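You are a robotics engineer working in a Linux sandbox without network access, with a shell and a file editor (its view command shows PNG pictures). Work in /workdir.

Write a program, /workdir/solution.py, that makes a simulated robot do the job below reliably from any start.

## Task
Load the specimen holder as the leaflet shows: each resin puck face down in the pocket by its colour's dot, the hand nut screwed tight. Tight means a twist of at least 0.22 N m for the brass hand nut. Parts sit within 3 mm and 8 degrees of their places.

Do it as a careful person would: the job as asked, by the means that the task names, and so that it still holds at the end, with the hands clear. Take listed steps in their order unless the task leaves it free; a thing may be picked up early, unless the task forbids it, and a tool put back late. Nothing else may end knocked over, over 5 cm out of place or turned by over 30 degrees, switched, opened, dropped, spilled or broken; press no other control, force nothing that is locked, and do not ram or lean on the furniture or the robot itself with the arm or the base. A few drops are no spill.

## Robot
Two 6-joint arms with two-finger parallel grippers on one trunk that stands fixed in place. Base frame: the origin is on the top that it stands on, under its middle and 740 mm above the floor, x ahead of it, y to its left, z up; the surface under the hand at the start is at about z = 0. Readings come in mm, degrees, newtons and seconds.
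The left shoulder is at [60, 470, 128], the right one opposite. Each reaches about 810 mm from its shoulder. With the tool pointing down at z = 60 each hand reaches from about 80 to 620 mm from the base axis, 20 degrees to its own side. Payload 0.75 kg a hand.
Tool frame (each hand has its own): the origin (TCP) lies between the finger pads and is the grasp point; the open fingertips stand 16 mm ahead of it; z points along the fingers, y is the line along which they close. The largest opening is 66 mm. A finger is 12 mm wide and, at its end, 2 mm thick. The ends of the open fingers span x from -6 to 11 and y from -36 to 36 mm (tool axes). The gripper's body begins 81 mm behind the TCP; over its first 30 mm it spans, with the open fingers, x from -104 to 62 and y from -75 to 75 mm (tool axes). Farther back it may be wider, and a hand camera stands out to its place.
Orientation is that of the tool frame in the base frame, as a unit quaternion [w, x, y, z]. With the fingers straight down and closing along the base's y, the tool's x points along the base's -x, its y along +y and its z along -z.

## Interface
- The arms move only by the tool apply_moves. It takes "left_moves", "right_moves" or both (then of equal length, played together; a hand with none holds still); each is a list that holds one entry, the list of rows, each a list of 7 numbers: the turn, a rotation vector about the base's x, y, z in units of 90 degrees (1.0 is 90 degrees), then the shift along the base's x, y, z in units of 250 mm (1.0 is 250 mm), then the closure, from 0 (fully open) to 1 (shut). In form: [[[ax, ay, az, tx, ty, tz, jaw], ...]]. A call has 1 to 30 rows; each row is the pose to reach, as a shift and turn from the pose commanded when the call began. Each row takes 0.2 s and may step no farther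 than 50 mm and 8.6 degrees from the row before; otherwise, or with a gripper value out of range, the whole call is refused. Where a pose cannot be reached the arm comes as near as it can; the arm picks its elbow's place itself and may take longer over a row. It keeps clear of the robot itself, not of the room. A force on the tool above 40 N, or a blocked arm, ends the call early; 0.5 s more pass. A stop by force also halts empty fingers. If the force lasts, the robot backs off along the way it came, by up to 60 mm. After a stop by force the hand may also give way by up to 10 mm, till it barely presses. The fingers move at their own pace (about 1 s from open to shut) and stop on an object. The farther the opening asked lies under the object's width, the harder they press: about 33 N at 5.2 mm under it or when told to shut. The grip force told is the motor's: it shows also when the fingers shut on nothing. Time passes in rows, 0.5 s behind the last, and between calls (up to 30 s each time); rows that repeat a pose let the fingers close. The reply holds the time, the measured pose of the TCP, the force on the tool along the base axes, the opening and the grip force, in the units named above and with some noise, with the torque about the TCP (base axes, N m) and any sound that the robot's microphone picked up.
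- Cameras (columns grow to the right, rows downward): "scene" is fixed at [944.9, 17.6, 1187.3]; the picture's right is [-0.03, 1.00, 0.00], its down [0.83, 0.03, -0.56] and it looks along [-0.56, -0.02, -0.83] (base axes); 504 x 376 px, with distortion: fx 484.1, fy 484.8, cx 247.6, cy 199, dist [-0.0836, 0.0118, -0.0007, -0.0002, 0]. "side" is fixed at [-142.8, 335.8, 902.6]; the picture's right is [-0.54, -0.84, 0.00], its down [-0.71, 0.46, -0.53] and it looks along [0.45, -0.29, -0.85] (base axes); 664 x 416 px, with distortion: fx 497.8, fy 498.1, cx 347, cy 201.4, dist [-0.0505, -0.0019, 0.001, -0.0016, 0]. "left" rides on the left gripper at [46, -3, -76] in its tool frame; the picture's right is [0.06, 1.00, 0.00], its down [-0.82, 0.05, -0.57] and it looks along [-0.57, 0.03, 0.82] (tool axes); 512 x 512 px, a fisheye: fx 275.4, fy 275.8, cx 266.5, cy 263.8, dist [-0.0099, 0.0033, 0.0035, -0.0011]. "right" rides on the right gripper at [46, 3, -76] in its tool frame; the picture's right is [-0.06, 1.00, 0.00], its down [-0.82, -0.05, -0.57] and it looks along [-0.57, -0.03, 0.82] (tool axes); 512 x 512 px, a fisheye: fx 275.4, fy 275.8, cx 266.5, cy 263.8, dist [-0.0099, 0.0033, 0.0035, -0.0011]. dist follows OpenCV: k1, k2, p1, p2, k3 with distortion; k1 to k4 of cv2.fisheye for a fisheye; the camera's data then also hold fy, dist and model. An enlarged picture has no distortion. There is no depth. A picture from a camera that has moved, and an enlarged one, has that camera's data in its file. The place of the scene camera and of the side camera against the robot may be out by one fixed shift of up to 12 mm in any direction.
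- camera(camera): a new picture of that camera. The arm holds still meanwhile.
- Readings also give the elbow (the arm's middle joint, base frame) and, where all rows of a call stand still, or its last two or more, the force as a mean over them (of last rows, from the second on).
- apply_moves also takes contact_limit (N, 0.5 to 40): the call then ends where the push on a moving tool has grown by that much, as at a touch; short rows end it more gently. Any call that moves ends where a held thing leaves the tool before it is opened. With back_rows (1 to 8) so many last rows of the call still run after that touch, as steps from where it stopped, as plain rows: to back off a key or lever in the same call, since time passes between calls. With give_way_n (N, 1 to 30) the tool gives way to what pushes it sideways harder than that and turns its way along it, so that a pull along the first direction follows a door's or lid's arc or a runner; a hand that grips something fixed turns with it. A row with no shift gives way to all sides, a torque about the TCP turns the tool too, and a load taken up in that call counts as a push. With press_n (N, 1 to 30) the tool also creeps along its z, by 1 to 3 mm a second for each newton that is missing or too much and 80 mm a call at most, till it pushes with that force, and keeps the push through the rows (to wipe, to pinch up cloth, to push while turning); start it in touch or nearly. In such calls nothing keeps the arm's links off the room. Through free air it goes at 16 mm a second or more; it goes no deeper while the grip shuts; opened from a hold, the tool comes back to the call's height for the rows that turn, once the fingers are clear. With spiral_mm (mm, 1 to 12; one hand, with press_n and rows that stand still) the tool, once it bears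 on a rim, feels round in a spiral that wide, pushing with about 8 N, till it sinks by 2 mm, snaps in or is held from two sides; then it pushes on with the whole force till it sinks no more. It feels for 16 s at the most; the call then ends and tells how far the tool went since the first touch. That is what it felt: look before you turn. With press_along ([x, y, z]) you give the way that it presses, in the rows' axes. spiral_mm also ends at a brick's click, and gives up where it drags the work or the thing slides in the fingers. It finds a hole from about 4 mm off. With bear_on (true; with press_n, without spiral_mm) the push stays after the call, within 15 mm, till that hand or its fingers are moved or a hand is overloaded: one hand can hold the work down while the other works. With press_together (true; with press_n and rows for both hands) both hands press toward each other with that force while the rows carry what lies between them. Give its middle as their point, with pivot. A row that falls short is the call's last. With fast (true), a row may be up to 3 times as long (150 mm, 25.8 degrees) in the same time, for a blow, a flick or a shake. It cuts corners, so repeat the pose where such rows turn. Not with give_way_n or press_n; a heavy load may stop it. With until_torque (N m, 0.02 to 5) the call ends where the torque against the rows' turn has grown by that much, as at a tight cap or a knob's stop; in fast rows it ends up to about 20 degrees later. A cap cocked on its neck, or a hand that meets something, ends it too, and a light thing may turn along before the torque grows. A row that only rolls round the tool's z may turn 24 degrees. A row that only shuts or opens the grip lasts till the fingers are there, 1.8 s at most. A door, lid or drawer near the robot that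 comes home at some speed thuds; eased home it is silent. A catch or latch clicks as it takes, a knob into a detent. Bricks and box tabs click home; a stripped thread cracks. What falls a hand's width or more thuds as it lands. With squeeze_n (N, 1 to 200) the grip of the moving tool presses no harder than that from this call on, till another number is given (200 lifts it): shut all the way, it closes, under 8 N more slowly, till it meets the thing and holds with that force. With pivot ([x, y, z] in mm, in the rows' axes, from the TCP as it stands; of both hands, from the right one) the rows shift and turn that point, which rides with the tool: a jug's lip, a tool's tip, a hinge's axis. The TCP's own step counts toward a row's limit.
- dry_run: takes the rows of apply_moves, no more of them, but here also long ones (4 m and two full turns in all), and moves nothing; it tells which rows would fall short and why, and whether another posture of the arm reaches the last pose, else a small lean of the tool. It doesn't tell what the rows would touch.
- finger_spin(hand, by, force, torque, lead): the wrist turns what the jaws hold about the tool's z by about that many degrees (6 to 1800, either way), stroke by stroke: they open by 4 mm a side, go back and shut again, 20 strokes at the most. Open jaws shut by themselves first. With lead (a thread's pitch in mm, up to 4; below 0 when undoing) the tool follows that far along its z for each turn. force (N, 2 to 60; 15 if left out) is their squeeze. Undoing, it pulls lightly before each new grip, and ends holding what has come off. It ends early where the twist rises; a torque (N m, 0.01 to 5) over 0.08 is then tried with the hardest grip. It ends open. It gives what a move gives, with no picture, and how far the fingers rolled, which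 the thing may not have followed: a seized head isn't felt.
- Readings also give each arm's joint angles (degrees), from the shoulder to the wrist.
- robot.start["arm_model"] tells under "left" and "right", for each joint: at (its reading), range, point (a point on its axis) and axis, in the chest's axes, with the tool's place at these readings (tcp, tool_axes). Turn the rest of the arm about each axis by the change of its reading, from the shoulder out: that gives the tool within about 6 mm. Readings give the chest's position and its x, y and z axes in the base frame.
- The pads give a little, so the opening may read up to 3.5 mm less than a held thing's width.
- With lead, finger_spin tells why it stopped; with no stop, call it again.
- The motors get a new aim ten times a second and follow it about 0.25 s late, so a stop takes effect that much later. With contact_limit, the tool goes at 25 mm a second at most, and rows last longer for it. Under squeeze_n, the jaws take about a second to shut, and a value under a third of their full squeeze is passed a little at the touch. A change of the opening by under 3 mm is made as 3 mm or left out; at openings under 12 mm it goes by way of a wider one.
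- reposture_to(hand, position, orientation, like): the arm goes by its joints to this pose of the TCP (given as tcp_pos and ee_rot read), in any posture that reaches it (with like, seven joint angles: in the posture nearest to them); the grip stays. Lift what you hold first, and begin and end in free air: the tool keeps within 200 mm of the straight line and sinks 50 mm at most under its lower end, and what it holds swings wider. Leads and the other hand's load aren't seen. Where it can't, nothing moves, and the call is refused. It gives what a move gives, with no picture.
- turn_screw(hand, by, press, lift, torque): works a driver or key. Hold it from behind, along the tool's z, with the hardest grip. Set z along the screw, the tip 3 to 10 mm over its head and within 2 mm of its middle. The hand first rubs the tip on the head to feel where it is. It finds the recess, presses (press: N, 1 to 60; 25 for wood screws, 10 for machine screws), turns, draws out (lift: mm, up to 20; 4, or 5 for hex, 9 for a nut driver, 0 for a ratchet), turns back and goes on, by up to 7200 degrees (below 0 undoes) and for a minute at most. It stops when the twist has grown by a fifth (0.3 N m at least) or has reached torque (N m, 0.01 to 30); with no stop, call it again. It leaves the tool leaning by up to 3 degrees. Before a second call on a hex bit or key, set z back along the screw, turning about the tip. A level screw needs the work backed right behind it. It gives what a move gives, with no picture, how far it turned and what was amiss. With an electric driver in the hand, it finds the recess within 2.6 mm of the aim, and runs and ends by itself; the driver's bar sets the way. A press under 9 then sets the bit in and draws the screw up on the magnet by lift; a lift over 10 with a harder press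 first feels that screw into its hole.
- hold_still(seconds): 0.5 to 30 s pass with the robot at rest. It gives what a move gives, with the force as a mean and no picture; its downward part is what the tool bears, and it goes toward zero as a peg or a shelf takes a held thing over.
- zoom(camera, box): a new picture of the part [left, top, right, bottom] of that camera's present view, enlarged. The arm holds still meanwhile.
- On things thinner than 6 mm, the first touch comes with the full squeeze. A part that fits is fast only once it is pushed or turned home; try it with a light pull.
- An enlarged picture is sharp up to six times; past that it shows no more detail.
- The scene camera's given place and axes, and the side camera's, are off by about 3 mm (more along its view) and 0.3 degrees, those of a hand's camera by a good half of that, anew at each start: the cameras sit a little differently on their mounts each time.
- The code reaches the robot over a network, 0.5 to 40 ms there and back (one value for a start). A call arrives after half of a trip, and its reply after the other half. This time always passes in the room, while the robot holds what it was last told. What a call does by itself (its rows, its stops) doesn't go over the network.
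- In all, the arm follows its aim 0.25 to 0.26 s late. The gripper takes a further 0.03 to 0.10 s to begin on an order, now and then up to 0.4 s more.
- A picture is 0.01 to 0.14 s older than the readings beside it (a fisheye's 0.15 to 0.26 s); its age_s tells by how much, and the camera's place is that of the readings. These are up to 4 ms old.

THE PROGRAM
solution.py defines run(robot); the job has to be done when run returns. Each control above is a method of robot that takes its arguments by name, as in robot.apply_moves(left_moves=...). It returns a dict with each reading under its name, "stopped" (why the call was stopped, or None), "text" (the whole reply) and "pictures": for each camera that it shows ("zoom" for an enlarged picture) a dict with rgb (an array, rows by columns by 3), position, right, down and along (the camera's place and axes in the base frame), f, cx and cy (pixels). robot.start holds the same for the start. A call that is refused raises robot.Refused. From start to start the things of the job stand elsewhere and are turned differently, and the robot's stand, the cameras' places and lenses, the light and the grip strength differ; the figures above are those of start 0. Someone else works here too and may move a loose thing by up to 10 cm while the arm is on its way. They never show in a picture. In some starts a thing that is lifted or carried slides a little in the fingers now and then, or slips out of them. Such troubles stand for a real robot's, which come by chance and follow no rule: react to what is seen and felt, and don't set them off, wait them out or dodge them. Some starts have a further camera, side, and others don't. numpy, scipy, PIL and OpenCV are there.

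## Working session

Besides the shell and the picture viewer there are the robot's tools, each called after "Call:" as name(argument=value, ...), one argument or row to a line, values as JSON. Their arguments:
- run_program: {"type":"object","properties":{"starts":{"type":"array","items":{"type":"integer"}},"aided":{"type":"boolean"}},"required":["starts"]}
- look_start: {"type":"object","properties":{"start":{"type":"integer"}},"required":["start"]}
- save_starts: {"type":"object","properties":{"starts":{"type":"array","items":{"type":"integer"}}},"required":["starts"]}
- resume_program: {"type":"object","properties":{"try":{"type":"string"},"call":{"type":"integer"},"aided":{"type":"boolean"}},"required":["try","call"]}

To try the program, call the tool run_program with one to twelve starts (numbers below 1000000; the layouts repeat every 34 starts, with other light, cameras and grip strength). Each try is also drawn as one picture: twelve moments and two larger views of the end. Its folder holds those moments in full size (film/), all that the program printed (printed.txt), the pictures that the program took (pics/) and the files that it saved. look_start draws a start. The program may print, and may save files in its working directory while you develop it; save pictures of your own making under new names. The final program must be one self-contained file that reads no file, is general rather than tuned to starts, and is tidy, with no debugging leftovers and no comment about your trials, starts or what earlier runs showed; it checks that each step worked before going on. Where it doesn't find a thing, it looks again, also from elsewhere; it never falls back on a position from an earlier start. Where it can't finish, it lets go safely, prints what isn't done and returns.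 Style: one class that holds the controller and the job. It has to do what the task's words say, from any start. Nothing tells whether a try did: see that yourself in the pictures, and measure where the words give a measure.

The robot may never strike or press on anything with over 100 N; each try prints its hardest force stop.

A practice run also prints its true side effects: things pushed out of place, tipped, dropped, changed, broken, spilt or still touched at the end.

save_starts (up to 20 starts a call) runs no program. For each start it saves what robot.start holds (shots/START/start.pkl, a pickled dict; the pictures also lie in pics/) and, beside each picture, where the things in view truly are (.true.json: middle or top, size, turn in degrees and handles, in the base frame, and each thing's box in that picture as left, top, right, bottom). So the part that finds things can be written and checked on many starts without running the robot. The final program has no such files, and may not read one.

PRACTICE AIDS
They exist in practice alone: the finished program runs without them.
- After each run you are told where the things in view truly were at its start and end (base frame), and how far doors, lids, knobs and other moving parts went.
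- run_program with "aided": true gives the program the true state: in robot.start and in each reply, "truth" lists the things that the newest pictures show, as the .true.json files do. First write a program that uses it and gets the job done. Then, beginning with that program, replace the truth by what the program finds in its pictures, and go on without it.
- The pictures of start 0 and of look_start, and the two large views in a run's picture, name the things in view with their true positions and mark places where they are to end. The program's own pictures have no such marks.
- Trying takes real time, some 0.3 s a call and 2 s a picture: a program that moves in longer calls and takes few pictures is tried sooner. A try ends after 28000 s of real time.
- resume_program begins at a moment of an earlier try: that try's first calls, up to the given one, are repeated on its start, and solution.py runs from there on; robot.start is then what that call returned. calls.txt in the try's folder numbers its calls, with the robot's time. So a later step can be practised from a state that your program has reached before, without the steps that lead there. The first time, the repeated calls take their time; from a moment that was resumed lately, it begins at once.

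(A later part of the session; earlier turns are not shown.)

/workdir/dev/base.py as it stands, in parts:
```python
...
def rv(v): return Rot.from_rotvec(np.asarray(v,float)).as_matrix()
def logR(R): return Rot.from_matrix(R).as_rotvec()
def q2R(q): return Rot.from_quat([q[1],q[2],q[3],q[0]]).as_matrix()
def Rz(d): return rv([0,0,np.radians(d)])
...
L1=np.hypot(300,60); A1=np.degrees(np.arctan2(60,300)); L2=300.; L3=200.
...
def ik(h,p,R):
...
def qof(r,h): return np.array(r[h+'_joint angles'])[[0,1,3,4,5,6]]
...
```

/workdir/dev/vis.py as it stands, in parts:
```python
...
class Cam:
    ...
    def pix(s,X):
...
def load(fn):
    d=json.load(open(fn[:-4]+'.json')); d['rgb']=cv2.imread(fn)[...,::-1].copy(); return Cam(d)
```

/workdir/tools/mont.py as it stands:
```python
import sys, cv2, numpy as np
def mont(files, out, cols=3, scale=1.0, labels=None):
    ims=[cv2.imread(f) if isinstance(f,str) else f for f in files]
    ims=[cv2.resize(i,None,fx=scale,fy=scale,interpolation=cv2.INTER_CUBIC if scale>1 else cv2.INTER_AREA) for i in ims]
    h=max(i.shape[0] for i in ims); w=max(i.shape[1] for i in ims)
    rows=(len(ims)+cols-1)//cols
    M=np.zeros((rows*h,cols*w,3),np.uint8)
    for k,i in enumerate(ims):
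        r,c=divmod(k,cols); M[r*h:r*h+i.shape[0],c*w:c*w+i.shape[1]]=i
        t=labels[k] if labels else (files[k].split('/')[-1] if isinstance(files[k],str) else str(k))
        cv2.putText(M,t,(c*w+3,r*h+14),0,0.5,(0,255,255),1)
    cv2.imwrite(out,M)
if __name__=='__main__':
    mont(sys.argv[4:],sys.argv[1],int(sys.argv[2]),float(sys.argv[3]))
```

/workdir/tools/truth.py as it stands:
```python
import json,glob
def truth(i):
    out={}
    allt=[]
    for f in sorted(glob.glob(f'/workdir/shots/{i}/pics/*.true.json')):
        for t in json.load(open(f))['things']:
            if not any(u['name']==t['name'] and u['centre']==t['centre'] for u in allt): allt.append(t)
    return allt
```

View /workdir/v/a.png

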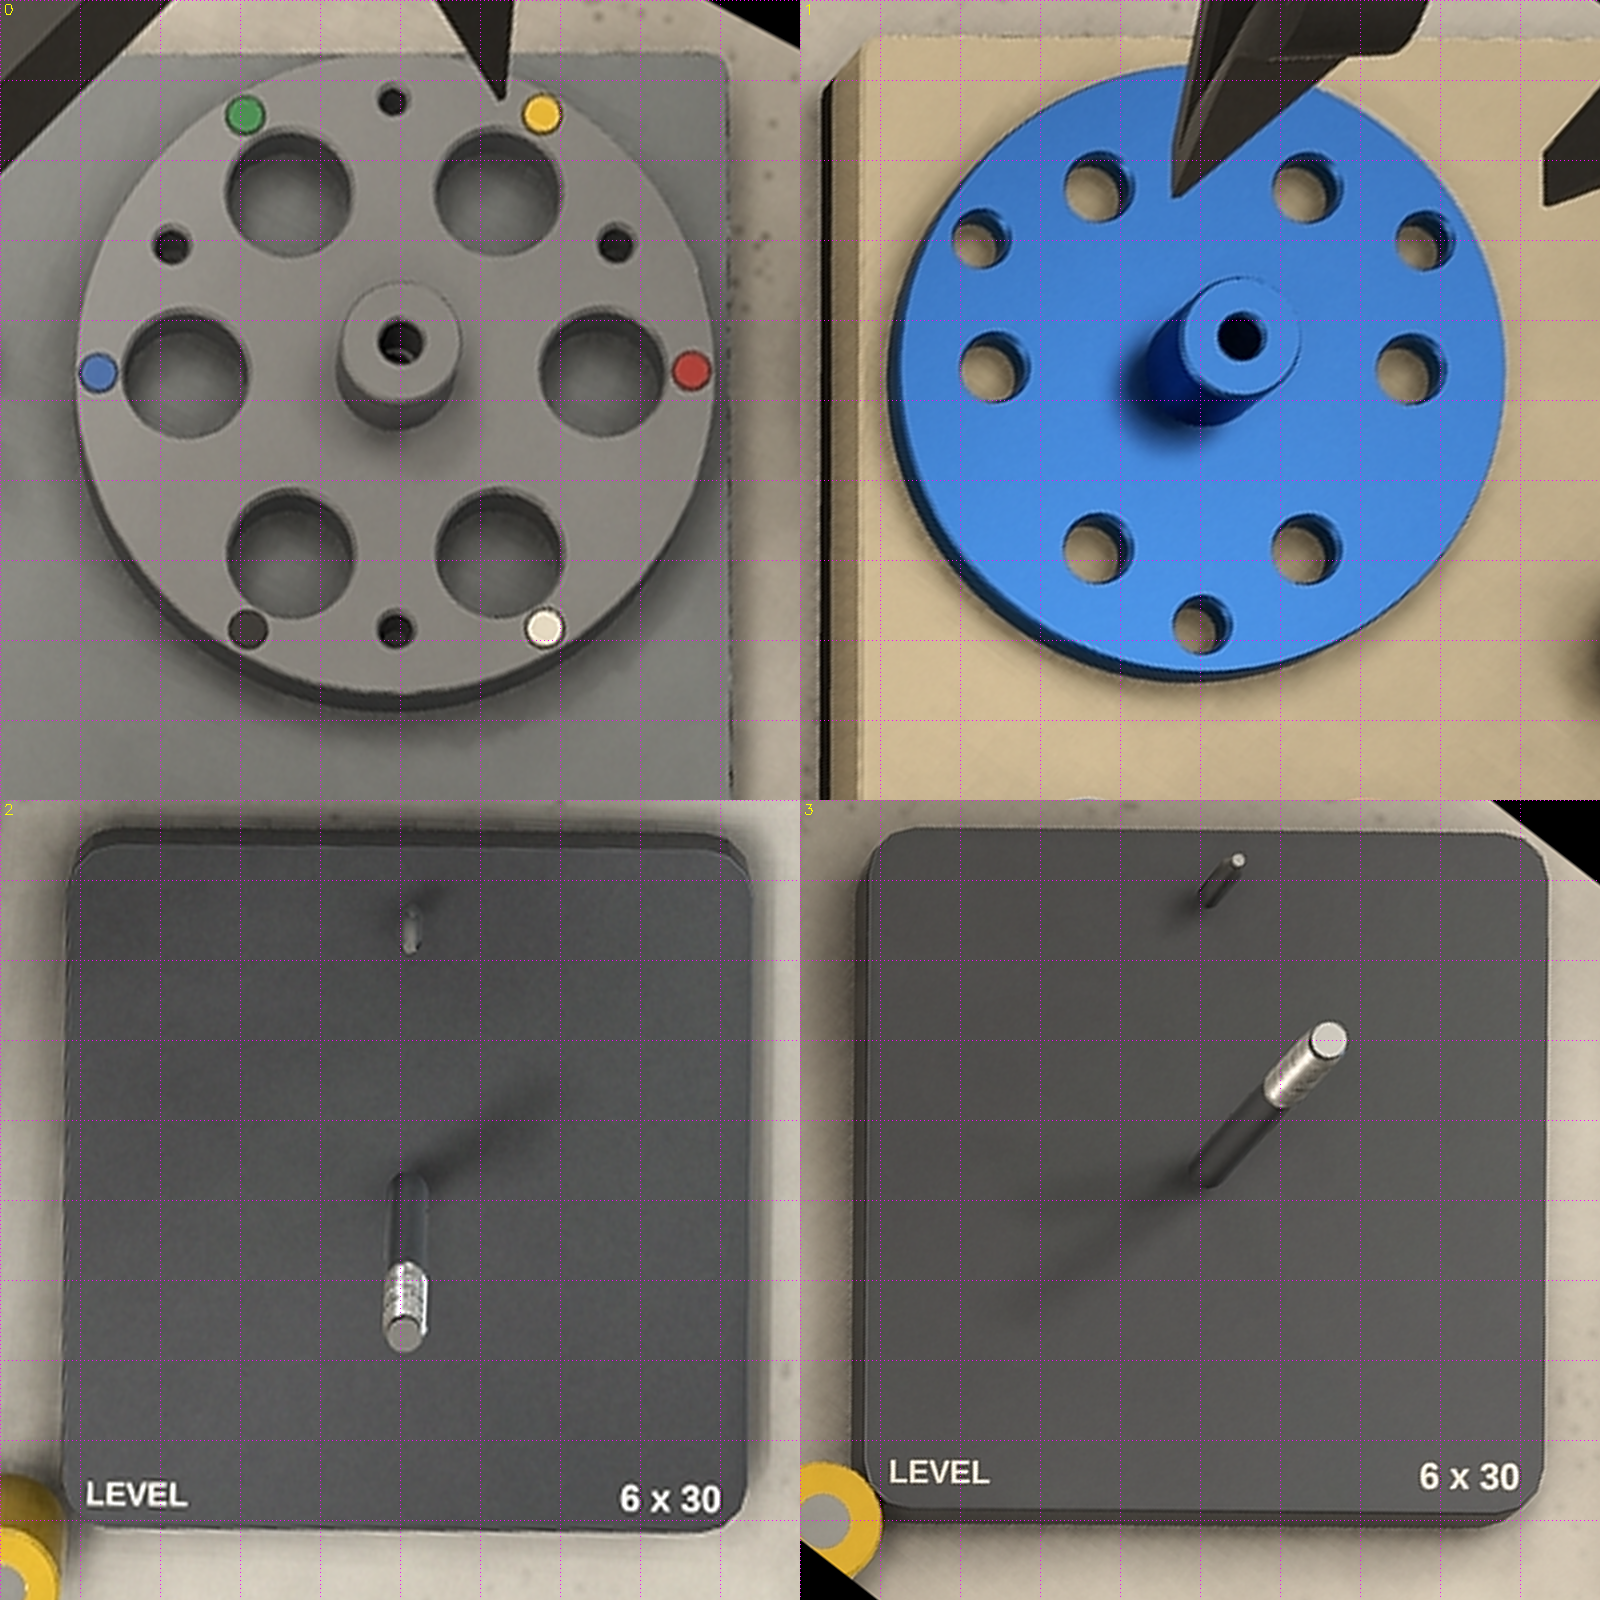

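```bash
cd /workdir
cat >> dev/vis.py <<'E'

def Tm(R,p):
    T=np.eye(4); T[:3,:3]=R; T[:3,3]=p; return T
def inv(T): return Tm(T[:3,:3].T,-T[:3,:3].T@T[:3,3])
def ap(T,P): return P@T[:3,:3].T+T[:3,3]
def polar(r,a): return np.array([r*np.cos(np.radians(a)),r*np.sin(np.radians(a))])
def circle(c,r,z,n):
    a=np.arange(n)*2*np.pi/n
    return np.stack([c[0]+r*np.cos(a),c[1]+r*np.sin(a),z+0*a,-np.sin(a),np.cos(a),0*a],1)
def rrect(w,h,r,z,step=4):
    out=[]
    for k in range(4):
        a,b=(w/2,h/2) if k%2==0 else (h/2,w/2); R=Rz(90*k)
        y=np.linspace(-(b-r),b-r,int(2*b/step)); P=np.stack([a+0*y,y,z+0*y],1)@R.T
        out.append(np.hstack([P,np.tile(R[:,1],(len(y),1))]))
    return np.vstack(out)
def grads(rgb,sig):
    g=np.log(cv2.GaussianBlur(rgb.astype(np.float32),(0,0),sig)+25)
    return np.dstack([cv2.Sobel(g,cv2.CV_32F,1,0,scale=1/8),cv2.Sobel(g,cv2.CV_32F,0,1,scale=1/8)])
def samp(img,uv):
    sh=uv.shape[:-1]; u=uv.reshape(-1,2).astype(np.float32); n=len(u); m=-(-n//1024)*1024
    u=np.vstack([u,np.zeros((m-n,2),np.float32)]).reshape(-1,1024,2)
    return cv2.remap(img,u,None,cv2.INTER_LINEAR).reshape(m,-1)[:n].reshape(*sh,-1)
def resp(G,uv,nrm):
    gx=samp(G[0],uv); gy=samp(G[1],uv)
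    a=np.linalg.norm(gx*nrm[...,:1]+gy*nrm[...,1:],axis=-1); b=np.linalg.norm(gy*nrm[...,:1]-gx*nrm[...,1:],axis=-1)
    return np.maximum(a-b,0)
def G2(rgb,sig):
    g=grads(rgb,sig); return np.ascontiguousarray(g[...,:3]),np.ascontiguousarray(g[...,3:])
def normals(cam,Tc,E):
    X=ap(Tc,E[:,:3]); uv=cam.pix(X); t=cam.pix(X+0.3*E[:,3:]@Tc[:3,:3].T)-uv; t/=np.linalg.norm(t,axis=1,keepdims=True)+1e-9
    return uv,np.stack([t[:,1],-t[:,0]],1)
def search(G,uv,n,rng):
    s=np.arange(-rng,rng+.01,0.5); r=resp(G,uv[:,None]+s[None,:,None]*n[:,None],n[:,None])
    pk=np.zeros_like(r); m=(r[:,1:-1]>=r[:,:-2])&(r[:,1:-1]>r[:,2:]); pk[:,1:-1]=np.where(m,r[:,1:-1],0)
    k=np.argmax(np.sqrt(pk)*np.exp(-0.5*(s/rng)**2),1).clip(1,len(s)-2); i=np.arange(len(k))
    a,b,c=r[i,k-1],r[i,k],r[i,k+1]
    return s[k]+0.25*(a-c)/np.minimum(a-2*b+c,-1e-9)*(pk[i,k]>0),pk[i,k]
def delta(x,c=np.zeros(3)):
    R=rv(x[3:]); return Tm(R,x[:3]+c-R@c)
def draw(cam,uv,scale=2,col=(255,0,255),im=None):
    if im is None: im=cv2.resize(cam.rgb[...,::-1],None,fx=scale,fy=scale,interpolation=cv2.INTER_CUBIC)
    for u in ((uv+.5)*scale-.5): cv2.circle(im,(int(round(u[0])),int(round(u[1]))),0,col,-1)
    return im
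E
cat > dev/calib.py <<'E'
import sys; sys.path.insert(0,'/workdir/dev'); sys.path.insert(0,'/workdir/tools')
from vis import *
from mont import mont
from truth import truth
def disc(z=10):
    E=[circle([0,0],80,z,80),circle([0,0],15,23,20),circle([0,0],5.6,23,10)]
    for k in range(6): E+=[circle(polar(52,60*k),16,z,24),circle(polar(74.2,60*k),4.7,z,10)]
    for a in (30,150,270): E+=[circle(polar(64,a),4.6,z,10)]
    E+=[circle(polar(68,90),3.7,z,10)]
    return np.vstack(E)
def pp(z=5):
    E=[circle([0,0],76,z,80),circle([0,0],15,20,20),circle([0,0],5.8,20,10)]
    for k in range(6): E+=[circle(polar(52,60*k),8.5,z,16)]
    for a in (30,150,270): E+=[circle(polar(64,a),7,z,14)]
    return np.vstack(E)
def world(T):
    out={}
    for t in T:
        W=Tm(Rz(t['yaw']),[*t['centre'][:2],t['foot_top_z'][0]]); n=t['name']
        if 'disc' in n: E=disc()
        elif 'pressure' in n: E=pp()
        elif 'levelling' in n: E=np.vstack([rrect(170,170,12,10),circle([0,0],4.5,75,8)])
        elif 'board' in n: E=rrect(220,250,8,18,6)
        elif 'puck' in n and t['tilt']==0: E=circle([0,0],15,24,20)
        else: continue
        out[n]=np.hstack([ap(W,E[:,:3]),E[:,3:]@W[:3,:3].T])
    return out
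def mask_of(rgbs):
    m=np.percentile(np.array([r.mean(2) for r in rgbs]),85,axis=0)
    return cv2.erode((m>95).astype(np.uint8),np.ones((7,7)))
def ok(mask,uv):
    return (samp(mask.astype(np.float32),uv)[...,0]>.99)
def fitcam(cam,E,mask,Tc,coarse=True):
    if coarse:
        G=G2(cam.rgb,2.0); best=(-1,)
        uv,n=normals(cam,Tc,E); v=ok(mask,uv)&(np.linalg.norm(ap(Tc,E[:,:3]),axis=1)<380); Ev=E[v][::2]; n=n[v][::2]; X=ap(Tc,Ev[:,:3])
        g=np.radians(np.arange(-7,7.1,.7)); 
        for rz in np.radians(np.arange(-6,6.1,1.5)):
            ws=np.array([[a,b,rz] for a in g for b in g]); Rs=Rot.from_rotvec(ws).as_matrix()
            u=cam.pix(np.einsum('kij,nj->kni',Rs,X)); r=resp(G,u,n[None]); sc=(r/(r+.02)*ok(mask,u)).sum(1)
            k=sc.argmax()
            if sc[k]>best[0]: best=(sc[k],Rs[k])
        Tc=Tm(best[1],[0,0,0])@Tc
    for rng,sig in [(8,1.5)]*4+[(5,1.2)]*3+[(3,.8)]*3+[(2,.7)]*2:
        G=G2(cam.rgb,sig); uv,n=normals(cam,Tc,E); v=ok(mask,uv)&(np.linalg.norm(ap(Tc,E[:,:3]),axis=1)<420); uv,n,X=uv[v],n[v],ap(Tc,E[v,:3])
        d,s=search(G,uv,n,rng); w0=s/(s+.02)
        J=np.stack([((cam.pix(ap(delta(e),X))-uv)*n).sum(1)/e.sum() for e in np.diag([.01]*3+[1e-4]*3)],1)
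        x=np.zeros(6)
        for _ in range(4):
            w=w0/(1+((d-J@x)/(rng/4))**2); x=np.linalg.solve((J.T*w)@J+np.diag([.01]*3+[100]*3),(J.T*w)@d)
        Tc=delta(x)@Tc
    return Tc,np.mean((abs(d)<.8)&(s>.01)),uv
if __name__=='__main__':
    L=pickle.load(open('/workdir/runs/006_start3/log.pkl','rb')); W=world(truth(3)); E=np.vstack(list(W.values()))
    out=[]; ims=[]
    for h in ('left','right'):
        S=[(L[i-1][2],Cam(r['pictures'][h])) for i,(n,kw,r) in enumerate(L) if n=='camera' and kw['camera']==h]
        mask=mask_of([c.rgb for _,c in S])
        for r,c in S:
            T0=Tm(c.R,c.p); Tc,q,uv=fitcam(c,E,mask,inv(T0)); T1=inv(Tc)
            Tt=Tm(q2R(r[h+'_ee_rot']),r[h+'_tcp_pos']); Tt1=T1@inv(T0)@Tt
            print(h,np.round(qof(r,h)),round(q,2),'dp',np.round(Tt1[:3,3]-Tt[:3,3],1),'drot(tool)',np.round(np.degrees(logR(Tt[:3,:3].T@Tt1[:3,:3])),1),'dq',np.round(ik(h,Tt1[:3,3],Tt1[:3,:3])-qof(r,h),1))
            out.append((h,r,T0,T1,q)); ims.append(draw(c,uv,1))
    pickle.dump(out,open('/workdir/v/cal3.pkl','wb'))
    mont(ims[:4]+ims[26:30],'/workdir/v/a.png',4,1)
E
time python3 dev/calib.py
```

```text
left [ 70.  34.  50. -19. 102.  66.] 0.74 dp [ 0.7 -0.7 -0.1] drot(tool) [-0.4 -0.4  3.3] dq [ 0.1  0.4 -0.5 -0.5  0.4 -3.2]
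left [62. 17. 74. -8. 83.  7.] 0.74 dp [-0.3 -1.2  0.6] drot(tool) [-0.6  0.3  3.3] dq [ 0.4  0.1 -0.5 -0.8  0.5 -2.8]
left [ 77.  22.  69. -25.  88.  67.] 0.67 dp [ 0.1 -0.9  0.2] drot(tool) [-0.3 -0.4  3.5] dq [ 0.2  0.1 -0.2 -0.5  0.2 -3.2]
left [ 13.  -0. 102.  20.  84. -96.] 0.69 dp [2.7 0.9 1.8] drot(tool) [1.  0.8 3.5] dq [ 0.2  1.  -1.7 -1.   1.6 -2.9]
left [ 32.  10.  84.  10.  91. -64.] 0.7 dp [3.2 3.9 0.3] drot(tool) [ 0.7 -0.4  3.4] dq [-1.1  0.4 -0.5  0.6  0.9 -4.4]
left [ 33. -13. 120.   5.  64.  28.] 0.66 dp [ 0.  -1.5  3.1] drot(tool) [-1.2 -0.2  3.3] dq [ 1.1  0.1 -0.9 -1.5  1.1 -1.5]
left [ 46.  -4. 106. -14.  75. -54.] 0.73 dp [-0.4 -0.4  2.8] drot(tool) [-0.1  1.3  3.5] dq [ 0.8  0.1 -0.5 -1.2  1.  -2.5]
left [ 22.   2. 100.  21.  78. -87.] 0.68 dp [1.3 0.8 2.1] drot(tool) [0.7 1.  3.7] dq [ 0.3  0.4 -1.2 -1.   1.3 -2.8]
left [  36.   20.   82.   -1.   91. -109.] 0.63 dp [1.8 1.5 1.9] drot(tool) [0.7 0.7 3.8] dq [ 0.1  0.3 -0.7 -0.8  1.  -3.7]
left [ 53.   9. 102. -22.  78.  65.] 0.73 dp [ 1.4 -0.5  1.5] drot(tool) [-0.1 -0.6  3.6] dq [ 0.2 -0.1 -0.2 -0.6  0.1 -3.4]
left [  51.   -8.  122.  -31.   53. -100.] 0.73 dp [1.9 1.8 2.1] drot(tool) [0.1 0.  3.6] dq [-0.5 -0.3 -0.2  0.3  0.2 -4.4]
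left [ 53.  -1. 101.  -2.  84. -23.] 0.81 dp [-0.2 -0.3  0.9] drot(tool) [-0.7  0.8  3.3] dq [ 0.6  0.2 -0.4 -0.9  0.7 -2.4]
left [  44.   18.   72.   -6.   89. -118.] 0.68 dp [2.7 2.1 1.7] drot(tool) [ 0.4 -0.   3.4] dq [-0.3  0.3 -0.9 -0.2  0.9 -3.7]
left [  74.   40.   44.  -28.  108. -116.] 0.77 dp [0.  1.1 1. ] drot(tool) [0.6 0.7 3.2] dq [ 0.3 -0.2  0.4 -0.9  0.1 -3.1]
left [ 61.  -3. 101. -16.  86. -65.] 0.78 dp [-0.9 -0.6  1.3] drot(tool) [-0.   1.4  3.5] dq [ 0.8  0.2 -0.3 -1.1  0.9 -2.5]
left [ 69.  20.  77. -18. 104. -33.] 0.69 dp [ 0.4 -0.8  1.1] drot(tool) [-0.1  0.9  3.2] dq [ 0.3  0.5 -0.8 -0.6  1.  -3.2]
left [ 41.  -6. 111.   4.  69.  79.] 0.76 dp [ 1.2 -0.2  1.5] drot(tool) [-0.2 -0.7  3.5] dq [ 0.3  0.1 -0.5 -0.8  0.4 -2.9]
left [ 57.  24.  65. -10.  96. -81.] 0.74 dp [ 0.4 -0.3  1.3] drot(tool) [0.4 1.  3.3] dq [ 0.4  0.4 -0.8 -0.8  1.1 -3.1]
left [ 30. -26. 128.  10.  54. -24.] 0.66 dp [-0.6  0.2  1.4] drot(tool) [-0.5  0.4  3.9] dq [ 0.5 -0.2 -0.2 -0.9  0.4 -2.8]
left [ 55.   4. 102. -26.  72.  86.] 0.71 dp [ 1.5 -0.9  2. ] drot(tool) [ 0.1 -0.5  3.7] dq [ 0.1  0.1 -0.3 -0.5  0.2 -3.4]
left [ 34.  -8. 106.   3.  71. -74.] 0.64 dp [2.8 4.3 0.6] drot(tool) [ 0.5 -0.5  3.3] dq [-1.3  0.1 -0.3  0.9  0.7 -4.8]
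left [  48.   12.   91.  -11.   67. -121.] 0.68 dp [1.7 0.9 1.8] drot(tool) [0.7 0.1 3.8] dq [ 0.   0.3 -0.8 -0.5  1.1 -3.8]
left [ 70. -10. 111. -28.  76.  89.] 0.71 dp [-0.6 -1.9  1.2] drot(tool) [-0.2 -0.9  3.6] dq [ 0.9  0.2 -0.2 -1.1  0.4 -2.6]
left [  46.   -1.  107.  -21.   66. -111.] 0.77 dp [2.4 2.4 1.8] drot(tool) [ 0.1 -0.   3.6] dq [-0.6 -0.2 -0.3  0.3  0.3 -4.3]
left [ 37.   5.  97. -11.  79. -18.] 0.72 dp [1.7 1.5 1. ] drot(tool) [0.2 0.  3.6] dq [-0.4 -0.  -0.3  0.2  0.2 -4.1]
left [ 38. -16. 123.   9.  56. -12.] 0.62 dp [-0.9  0.1  0.2] drot(tool) [-0.7  0.1  3.8] dq [ 0.6 -0.3  0.2 -0.9 -0.1 -2.7]
right [ 16. -11. 111.  20.  70. -55.] 0.74 dp [0.8 2.3 1.3] drot(tool) [-0.4 -0.3 -3.4] dq [ 0.1  0.3 -0.4  0.5  0.4 -3.4]
right [ 64.  11.  99. -36.  75. 114.] 0.74 dp [-1.4  0.1 -0.8] drot(tool) [ 0.1  0.5 -3.4] dq [ 0.  -0.2  0.1  0.3  0.1 -3.6]
right [ 47. -37. 142. -17.  43.  20.] 0.75 dp [-1.2  1.6  0.4] drot(tool) [ 0.   0.1 -2.9] dq [ 0.8  0.  -0.1 -0.7  0.3 -1.7]
right [53.  5. 89. -9. 79. 36.] 0.82 dp [-1.8  0.7 -0.3] drot(tool) [-0.6 -0.  -3.5] dq [-0.  -0.4  0.5  0.5 -0.5 -3.5]
right [  18.    8.   91.   16.  101. -117.] 0.77 dp [0.3 2.2 0.9] drot(tool) [ 0.  -0.9 -3.7] dq [-0.1  0.3 -0.4  0.8  0.5 -3.4]
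right [ 57.  26.  55. -11.  97.  27.] 0.85 dp [-1.8 -0.5  0.2] drot(tool) [-0.8 -0.1 -3.6] dq [-0.1 -0.9  1.2  0.6 -0.8 -3.4]
right [52. 25. 63.  0. 97. 62.] 0.78 dp [-0.2  0.7  0.1] drot(tool) [-0.5  0.8 -3.7] dq [-0.3  0.  -0.1  0.9  0.1 -3.9]
right [ 33. -12. 107. -10.  76. -11.] 0.74 dp [-0.6  1.  -0.2] drot(tool) [-0.6 -0.  -3.3] dq [-0.2  0.  -0.1  0.6  0.1 -3.6]
right [ 33.   2.  90.  -5. 101.  31.] 0.76 dp [-0.4  2.4  1.1] drot(tool) [-0.2  0.7 -3.6] dq [ 0.1  0.5 -0.7  0.4  0.8 -3.4]
right [ 27. -17. 126.  24.  67. -99.] 0.76 dp [-1.   2.7  2.1] drot(tool) [ 0.1 -0.4 -3.4] dq [ 0.2 -0.1 -0.1  0.6  0.2 -3.3]
right [ 55. -17. 115. -30.  76.  96.] 0.75 dp [-1.5 -0.4 -1. ] drot(tool) [-0.1  0.5 -3.4] dq [-0.1 -0.3  0.4  0.4 -0.1 -3.6]
right [ 72.   2.  95. -21.  71.  55.] 0.74 dp [ 0.6  1.3 -0.2] drot(tool) [-0.3  0.5 -3.1] dq [-0.3  0.2 -0.3  0.7  0.1 -3.6]
right [ 77.   5. 102. -32.  72. 102.] 0.7 dp [-0.8  0.6 -0.4] drot(tool) [ 0.1  0.5 -3.3] dq [-0.  -0.1 -0.1  0.5  0.1 -3.4]
right [ 47. -18. 112.   2.  67.   9.] 0.76 dp [0.9 2.6 0.8] drot(tool) [-0.6  0.4 -3.3] dq [-0.3  0.5 -0.7  0.8  0.5 -3.8]
right [ 56.  -5. 103. -14.  76.  91.] 0.71 dp [-0.8  0.9  0.5] drot(tool) [-0.   0.7 -3.5] dq [-0.2 -0.  -0.3  0.8  0.3 -3.7]
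right [ 77. -21. 119. -30.  65.  77.] 0.67 dp [0.4 1.5 0.4] drot(tool) [ 0.   0.7 -3.1] dq [-0.4  0.3 -0.6  0.9  0.2 -3.9]
right [ 26. -24. 132.  16.  43. -58.] 0.77 dp [0.1 1.3 1.5] drot(tool) [-0.2 -0.4 -3.2] dq [-0.1 -0.1 -0.2  0.8  0.3 -3.8]
right [ 23.  -2. 111.  15.  63. -20.] 0.75 dp [-0.2  1.7  0.6] drot(tool) [-0.4 -0.3 -3.4] dq [ 0.  -0.2  0.   0.5 -0.1 -3.5]
right [36.  4. 84.  2. 97. 97.] 0.74 dp [-0.3  1.8  1.3] drot(tool) [ 0.3  0.6 -3.8] dq [-0.1  0.2 -0.6  0.6  0.6 -3.8]
right [ 65.  20.  68. -14.  86.  75.] 0.74 dp [-0.3  0.1  0.5] drot(tool) [-0.3  0.8 -3.4] dq [-0.3 -0.2 -0.1  0.8  0.1 -3.8]
right [ 19.  -5. 106.  17.  84.  78.] 0.78 dp [-1.   1.9  1.4] drot(tool) [-0.2  0.4 -3.6] dq [ 0.1 -0.3  0.1  0.5  0.1 -3.5]
right [ 22. -15. 121.  20.  54. -72.] 0.75 dp [1.3 1.6 1.3] drot(tool) [-0.4 -0.5 -3.3] dq [-0.2  0.2 -0.5  0.7  0.4 -3.7]
right [ 67.  -5. 118. -39.  68. 102.] 0.7 dp [-0.6  1.3 -1.1] drot(tool) [ 0.5  0.4 -3.4] dq [ 0.1  0.4 -0.4  0.5  0.5 -3.5]
right [ 30. -19. 112.  -4.  68.  15.] 0.78 dp [-1.   1.3  0.2] drot(tool) [-0.4 -0.1 -3.3] dq [ 0.1 -0.2  0.2  0.3 -0.2 -3.4]
right [ 48.  -8. 109.  -4.  71. -87.] 0.8 dp [-2.   1.6 -0.1] drot(tool) [ 0.2 -0.5 -3.5] dq [ 0.2 -0.2  0.2  0.5 -0.1 -3.5]
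right [ 53.  20.  64. -21. 102. -68.] 0.76 dp [-1.8  1.6  0.2] drot(tool) [-0.3 -0.5 -3.7] dq [ 0.1  0.1 -0.4  0.7  0.5 -3.6]
real	0m15.079s
user	0m15.273s
sys	0m0.741s
```

View /workdir/v/a.png

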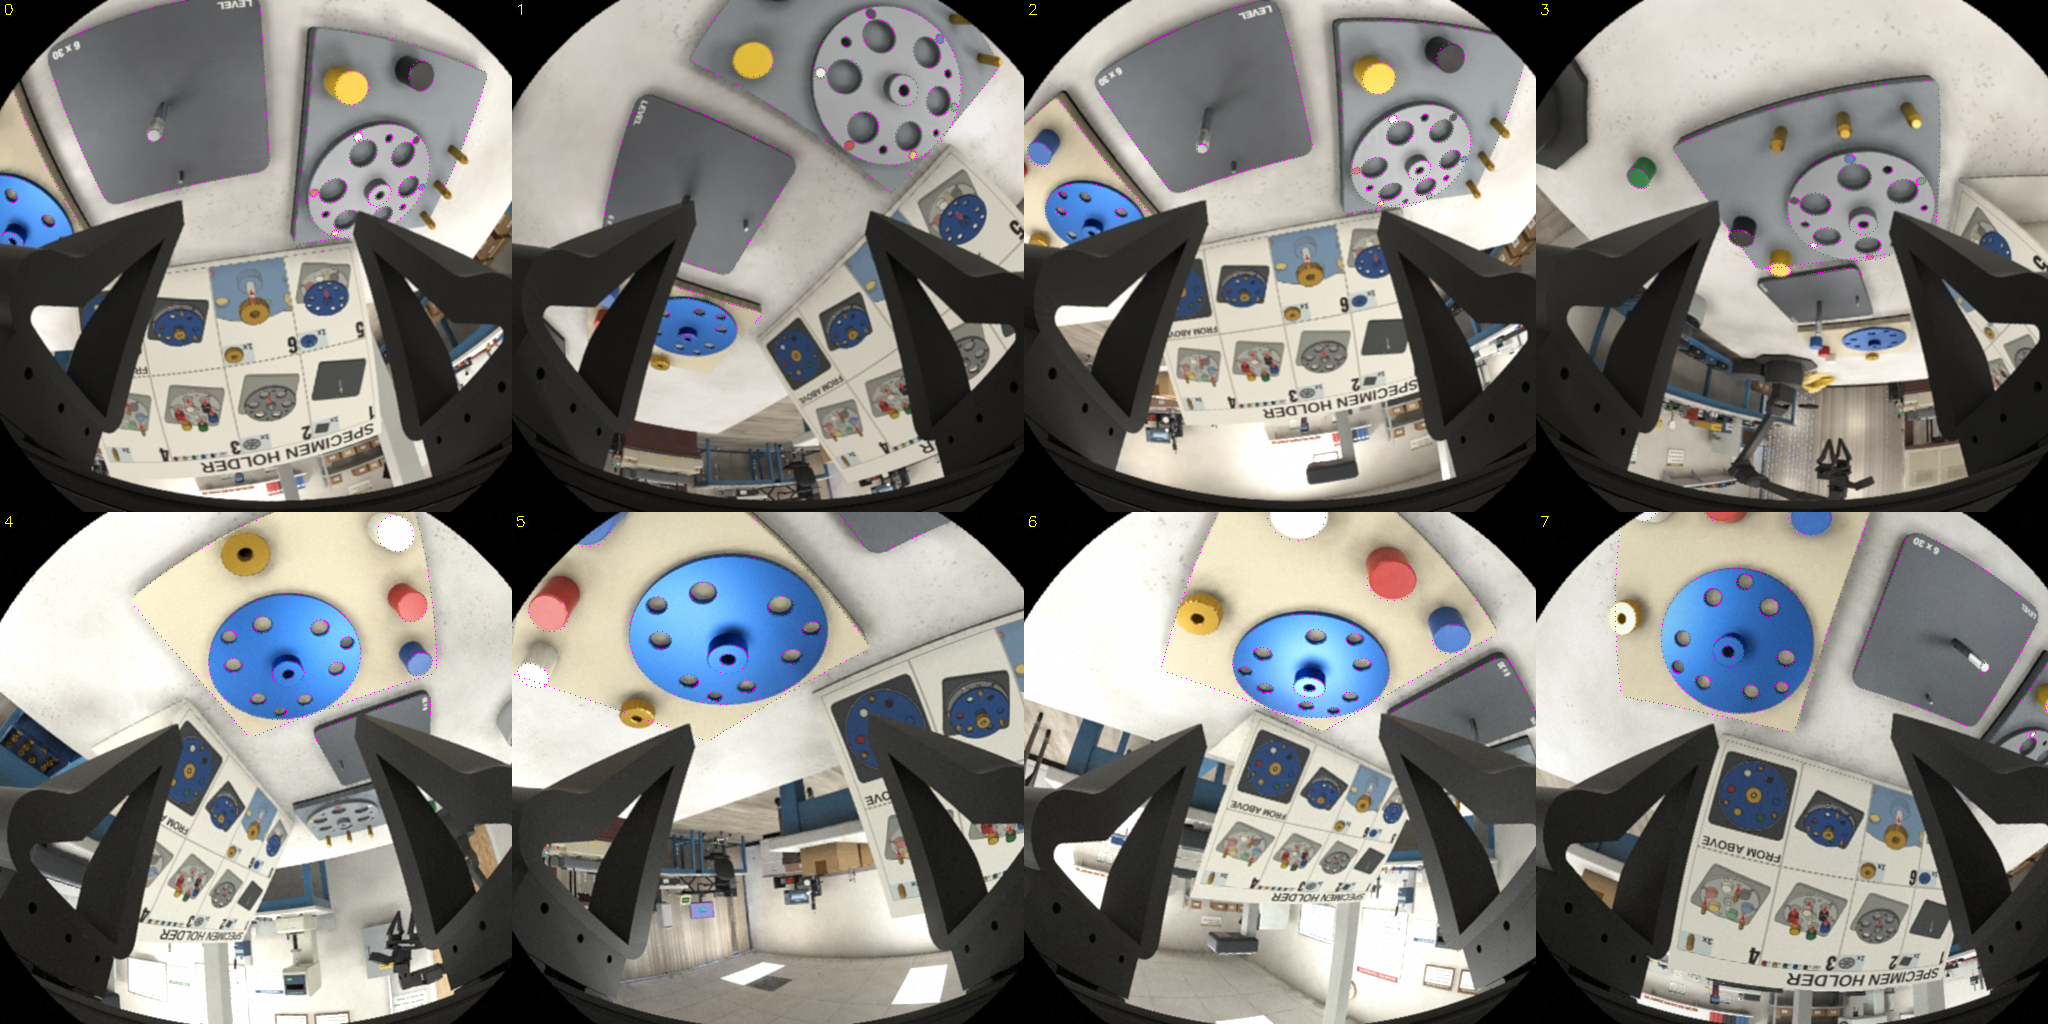

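```bash
cd /workdir; cat > dev/calib2.py <<'E'
from calib import *
S={i:pickle.load(open(f'/workdir/shots/{i}/start.pkl','rb')) for i in range(34)}
for h in ('left','right'):
    mask=mask_of([S[i]['pictures'][h]['rgb'] for i in S]); ims=[]
    for i in range(0,34,2):
        r=S[i]; c=Cam(r['pictures'][h]); E=np.vstack(list(world(truth(i)).values()))
        T0=Tm(c.R,c.p); Tc,q,uv=fitcam(c,E,mask,inv(T0)); T1=inv(Tc)
        Tt=Tm(q2R(r[h+'_ee_rot']),r[h+'_tcp_pos']); Tt1=T1@inv(T0)@Tt; M=inv(Tt)@T0
        print(h,i,round(q,2),'dp',np.round(Tt1[:3,3]-Tt[:3,3],1),'drot',np.round(np.degrees(logR(Tt[:3,:3].T@Tt1[:3,:3])),1),'mount',np.round(M[:3,3],1),np.round(M[:3,0],3),np.round(M[:3,2],3),c.f,c.c)
        ims.append(c.rgb[170:260,140:400,::-1])
    mont(ims[:12],f'/workdir/v/{h}.png',4,1.5)
E
cd dev; python3 calib2.py; cd ..; python3 tools/mont.py v/a.png 1 1 v/left.png v/right.png
```

```text
left 0 0.74 dp [-3.8 -2.2  2.1] drot [0.7 0.1 3.1] mount [ 46.9  -3.6 -76.1] [0.059 0.998 0.001] [-0.574  0.033  0.818] [275.4 275.8] [266.5 263.8]
left 2 0.9 dp [-1.6  3.9  0.2] drot [ 0.4  1.9 -1.6] mount [ 47.4  -3.4 -76. ] [0.061 0.998 0.001] [-0.575  0.034  0.818] [275.4 275.8] [266.5 263.8]
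left 4 0.89 dp [1.  0.3 0.5] drot [-3.3 -2.3 -1.6] mount [ 45.1  -2.5 -75.6] [0.062 0.998 0.   ] [-0.574  0.036  0.818] [275.4 275.8] [266.5 263.8]
left 6 0.81 dp [0.1 5.  0.6] drot [-0.2  2.9 -3.1] mount [ 45.8  -3.4 -75.9] [ 0.06   0.998 -0.003] [-0.574  0.037  0.818] [275.4 275.8] [266.5 263.8]
left 8 0.82 dp [-1.8  8.5  4.6] drot [ 0.1  0.  -1.9] mount [ 45.4  -2.4 -75.9] [ 0.061  0.998 -0.001] [-0.574  0.036  0.818] [275.4 275.8] [266.5 263.8]
left 10 0.87 dp [2.5 0.2 1.5] drot [-3.7 -2.8  3.3] mount [ 46.4  -3.7 -76. ] [ 0.059  0.998 -0.001] [-0.574  0.035  0.818] [275.4 275.8] [266.5 263.8]
left 12 0.82 dp [0.2 5.5 2.3] drot [0.6 2.  1.2] mount [ 46.8  -3.9 -75.6] [ 0.06   0.998 -0.001] [-0.575  0.035  0.818] [275.4 275.8] [266.5 263.8]
left 14 0.83 dp [-0.3 -0.1  2. ] drot [1.1 0.2 1.1] mount [ 45.6  -4.4 -75.8] [ 0.061  0.998 -0.   ] [-0.575  0.035  0.818] [275.4 275.8] [266.5 263.8]
left 16 0.85 dp [-1.9  2.   2.2] drot [2.2 1.7 0.3] mount [ 47.4  -3.3 -75.9] [ 0.06   0.998 -0.001] [-0.573  0.035  0.819] [275.4 275.8] [266.5 263.8]
left 18 0.88 dp [-6.4 -0.5  2.8] drot [-0.1 -0.8 -2.7] mount [ 45.7  -3.8 -75.9] [ 0.061  0.998 -0.002] [-0.572  0.037  0.819] [275.4 275.8] [266.5 263.8]
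left 20 0.77 dp [1.  2.9 4.9] drot [ 2.  -1.3  3.3] mount [ 47.4  -2.3 -75.9] [ 0.06   0.998 -0.   ] [-0.573  0.035  0.819] [275.4 275.8] [266.5 263.8]
left 22 0.73 dp [-3.3  1.3  3.8] drot [ 3.3  4.3 -2. ] mount [ 45.3  -2.3 -75.6] [ 0.062  0.998 -0.002] [-0.573  0.037  0.819] [275.4 275.8] [266.5 263.8]
left 24 0.8 dp [ 2.9  3.4 -0.3] drot [-1.3 -0.4 -0.4] mount [ 46.7  -3.6 -76. ] [0.062 0.998 0.001] [-0.574  0.035  0.818] [275.4 275.8] [266.5 263.8]
left 26 0.85 dp [-4.8 -3.9  2. ] drot [3.6 0.3 1.4] mount [ 46.   -4.  -76.1] [ 0.061  0.998 -0.002] [-0.573  0.036  0.819] [275.4 275.8] [266.5 263.8]
left 28 0.91 dp [-1.9 -6.8 -1.7] drot [ 0.5 -3.3 -2.4] mount [ 45.7  -2.1 -75.8] [ 0.06   0.998 -0.   ] [-0.573  0.035  0.819] [275.4 275.8] [266.5 263.8]
left 30 0.81 dp [-2.6 -2.3  1.9] drot [ 0.5  0.6 -1.1] mount [ 47.7  -2.9 -75.8] [0.06  0.998 0.002] [-0.574  0.033  0.818] [275.4 275.8] [266.5 263.8]
left 32 0.75 dp [1.2 6.6 3.1] drot [-1.8  0.4  1.5] mount [ 47.3  -4.1 -75.7] [ 0.061  0.998 -0.001] [-0.573  0.036  0.818] [275.4 275.8] [266.5 263.8]
right 0 0.88 dp [ 0.4 -0.7  0.3] drot [-0.2  2.3 -0.9] mount [ 46.6   2.5 -76. ] [-0.061  0.998  0.002] [-0.574 -0.037  0.818] [275.4 275.8] [266.5 263.8]
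right 2 0.76 dp [0.1 7.  0.1] drot [-0.3 -3.2 -0.7] mount [ 46.6   2.6 -76.3] [-0.06   0.998  0.001] [-0.575 -0.035  0.818] [275.4 275.8] [266.5 263.8]
right 4 0.86 dp [ 3.1 -8.3  3.2] drot [1.  2.9 0.8] mount [ 46.2   3.2 -76.2] [-0.059  0.998  0.001] [-0.575 -0.034  0.817] [275.4 275.8] [266.5 263.8]
right 6 0.83 dp [-4.2  0.6  0.7] drot [-3.3  3.1  1.9] mount [ 46.1   2.6 -76.1] [-0.06   0.998 -0.002] [-0.575 -0.033  0.818] [275.4 275.8] [266.5 263.8]
right 8 0.78 dp [ 1.1  3.  -1.6] drot [ 0.3 -1.5 -0.7] mount [ 46.4   3.  -76.1] [-0.061  0.998 -0.   ] [-0.573 -0.035  0.819] [275.4 275.8] [266.5 263.8]
right 10 0.78 dp [-2.1 10.2 -0.5] drot [ 0.4 -4.5 -1.9] mount [ 46.2   2.5 -76.2] [-0.062  0.998  0.001] [-0.574 -0.037  0.818] [275.4 275.8] [266.5 263.8]
right 12 0.85 dp [-0.4  1.1  0.5] drot [ 0.1 -0.8  0.7] mount [ 46.3   2.3 -76.1] [-0.06   0.998  0.   ] [-0.574 -0.035  0.818] [275.4 275.8] [266.5 263.8]
right 14 0.77 dp [-0.2 -3.3  8.7] drot [-0.5  2.4 -1.3] mount [ 46.    2.5 -76.2] [-0.059  0.998 -0.001] [-0.574 -0.033  0.819] [275.4 275.8] [266.5 263.8]
right 16 0.69 dp [-3.1  0.6  7.1] drot [-0.9  1.5  0.7] mount [ 46.5   2.8 -76.2] [-0.062  0.998 -0.   ] [-0.572 -0.035  0.82 ] [275.4 275.8] [266.5 263.8]
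right 18 0.9 dp [-3.3  3.3 -1.5] drot [-1.4  0.5  1.7] mount [ 45.9   2.7 -76.2] [-0.06   0.998 -0.   ] [-0.573 -0.035  0.819] [275.4 275.8] [266.5 263.8]
right 20 0.74 dp [-0.6 -8.1  6.8] drot [-0.2  2.9 -0.9] mount [ 47.    2.8 -76.4] [-0.061  0.998 -0.   ] [-0.573 -0.035  0.819] [275.4 275.8] [266.5 263.8]
right 22 0.71 dp [ 1.1  2.9 -3.1] drot [-0.3 -0.9  3.9] mount [ 46.    2.9 -75.9] [-0.06   0.998 -0.001] [-0.574 -0.033  0.818] [275.4 275.8] [266.5 263.8]
right 24 0.75 dp [-4.  -2.1  5. ] drot [0.3 0.2 2.6] mount [ 46.5   2.4 -76.3] [-0.059  0.998  0.001] [-0.574 -0.034  0.818] [275.4 275.8] [266.5 263.8]
right 26 0.75 dp [ 1.6 -0.   1.1] drot [ 1.2 -1.4  0.1] mount [ 46.1   2.5 -76. ] [-0.06   0.998 -0.002] [-0.573 -0.033  0.819] [275.4 275.8] [266.5 263.8]
right 28 0.82 dp [-6.6  3.2  6.3] drot [-4.3  1.4  3.8] mount [ 46.2   3.1 -76.2] [-0.06   0.998 -0.   ] [-0.574 -0.034  0.818] [275.4 275.8] [266.5 263.8]
right 30 0.84 dp [  1.9 -10.6   3.7] drot [ 0.5  4.4 -0.8] mount [ 46.7   2.8 -76.1] [-0.06   0.998  0.002] [-0.575 -0.036  0.818] [275.4 275.8] [266.5 263.8]
right 32 0.75 dp [ 0.3 -0.4  1.2] drot [ 1.1 -0.2 -0.7] mount [ 46.6   2.4 -76.3] [-0.059  0.998  0.   ] [-0.574 -0.034  0.818] [275.4 275.8] [266.5 263.8]
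```

View /workdir/v/a.png

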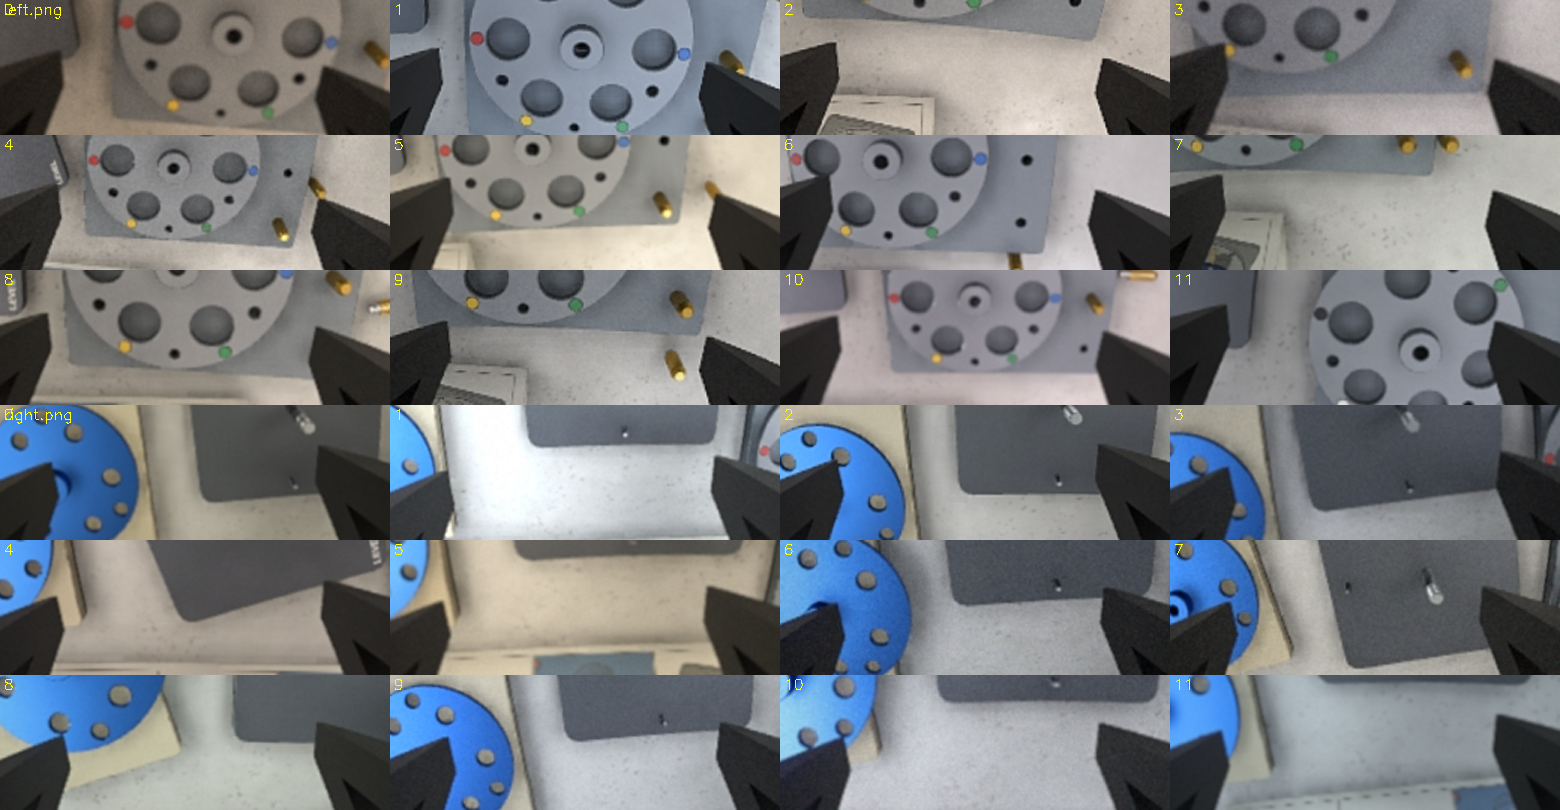

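```bash
cd /workdir; cat > dev/calib3.py <<'E'
from calib import *
from scipy.optimize import least_squares
D=pickle.load(open('/workdir/v/cal3.pkl','rb'))
def grav(h,q):
    p,R,e,w,ax,pt=fk(h,q,True); ms=[((SH[h]+e)/2,.8,2),((e+w)/2,.7,3),(w+R[:,2]*80-R[:,0]*10,.9,6)]
    return np.array([sum(m*9.81e-3*np.cross(c-pt[j],[0,0,-1])@ax[j] for c,m,k in ms if j<k) for j in range(6)])
for h in ('left','right'):
    d=[x for x in D if x[0]==h]
    def res(x,mode):
        o=[]
        for _,r,T0,T1,_ in d:
            Tt=Tm(q2R(r[h+'_ee_rot']),r[h+'_tcp_pos']); q=qof(r,h); M=inv(Tt)@T0
            dq=x[:6].copy()
            if mode>=1: dq=dq+x[12:18]*grav(h,q)
            if mode>=2: dq=dq+x[18:24]*np.sin(np.radians(q))+x[24:30]*np.cos(np.radians(q))
            p0,R0=fk(h,q); p,R=fk(h,q+dq)
            T=Tm(R,p)@inv(Tm(R0,p0))@Tt@M@delta(x[6:12]*[1,1,1,.01745,.01745,.01745])
            A=T@inv(M); B=T1@inv(M)
            o.append(np.r_[A[:3,3]-B[:3,3],np.degrees(logR(A[:3,:3]@B[:3,:3].T))*3])
        return np.r_[np.ravel(o),x*.1]
    for mode in (0,1,2):
        s=least_squares(res,np.zeros([12,18,30][mode]),args=(mode,)); r=s.fun[:6*len(d)].reshape(-1,6)/[1,1,1,3,3,3]
        print(h,mode,'rms',np.round(r.std(0),2),'x',np.round(s.x,2))
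E
cd dev; python3 calib3.py
```

```text
left 0 rms [1.06 1.16 0.76 0.44 0.32 0.18] x [ 0.07  0.42 -0.41 -0.57  0.32 -3.62 -1.02  0.48 -1.87 -0.07  0.08 -0.28]
left 1 rms [1.07 1.17 0.75 0.44 0.31 0.18] x [ 0.06  0.36 -0.78 -0.56  0.27 -3.45 -0.87  0.61 -2.09 -0.04 -0.02 -0.15
  0.    0.01  0.11 -0.17 -0.33 -1.4 ]
left 2 rms [1.02 1.13 0.75 0.44 0.32 0.16] x [ 0.5  -1.56  0.86 -0.41 -0.56 -2.56 -0.13  0.29 -1.64 -0.01 -0.56  0.59
  0.    0.25 -0.1  -0.58 -0.29  0.28 -0.24 -1.17 -1.   -0.25  0.92  0.01
 -0.41  0.75 -0.07 -0.16  0.16  0.09]
right 0 rms [0.81 0.65 0.46 0.17 0.2  0.11] x [-0.06  0.07 -0.26  0.61  0.22 -0.38 -2.72  0.06  0.52  0.    1.89 -2.66]
right 1 rms [0.81 0.65 0.45 0.16 0.2  0.11] x [-0.06  0.17 -0.05  0.61  0.21 -0.35 -2.74  0.13  0.4   0.01  1.91 -2.68
 -0.   -0.02 -0.05 -0.04 -0.08 -0.21]
right 2 rms [0.73 0.66 0.45 0.17 0.19 0.1 ] x [-0.52 -0.27 -0.12  0.82  0.43 -0.38 -2.8   0.34  0.04  0.02  1.92 -2.67
 -0.   -0.03  0.   -0.35  0.05  0.32  0.24  0.08 -0.11 -0.22 -0.25  0.01
  0.45  0.53 -0.04 -0.23 -0.34  0.12]
```

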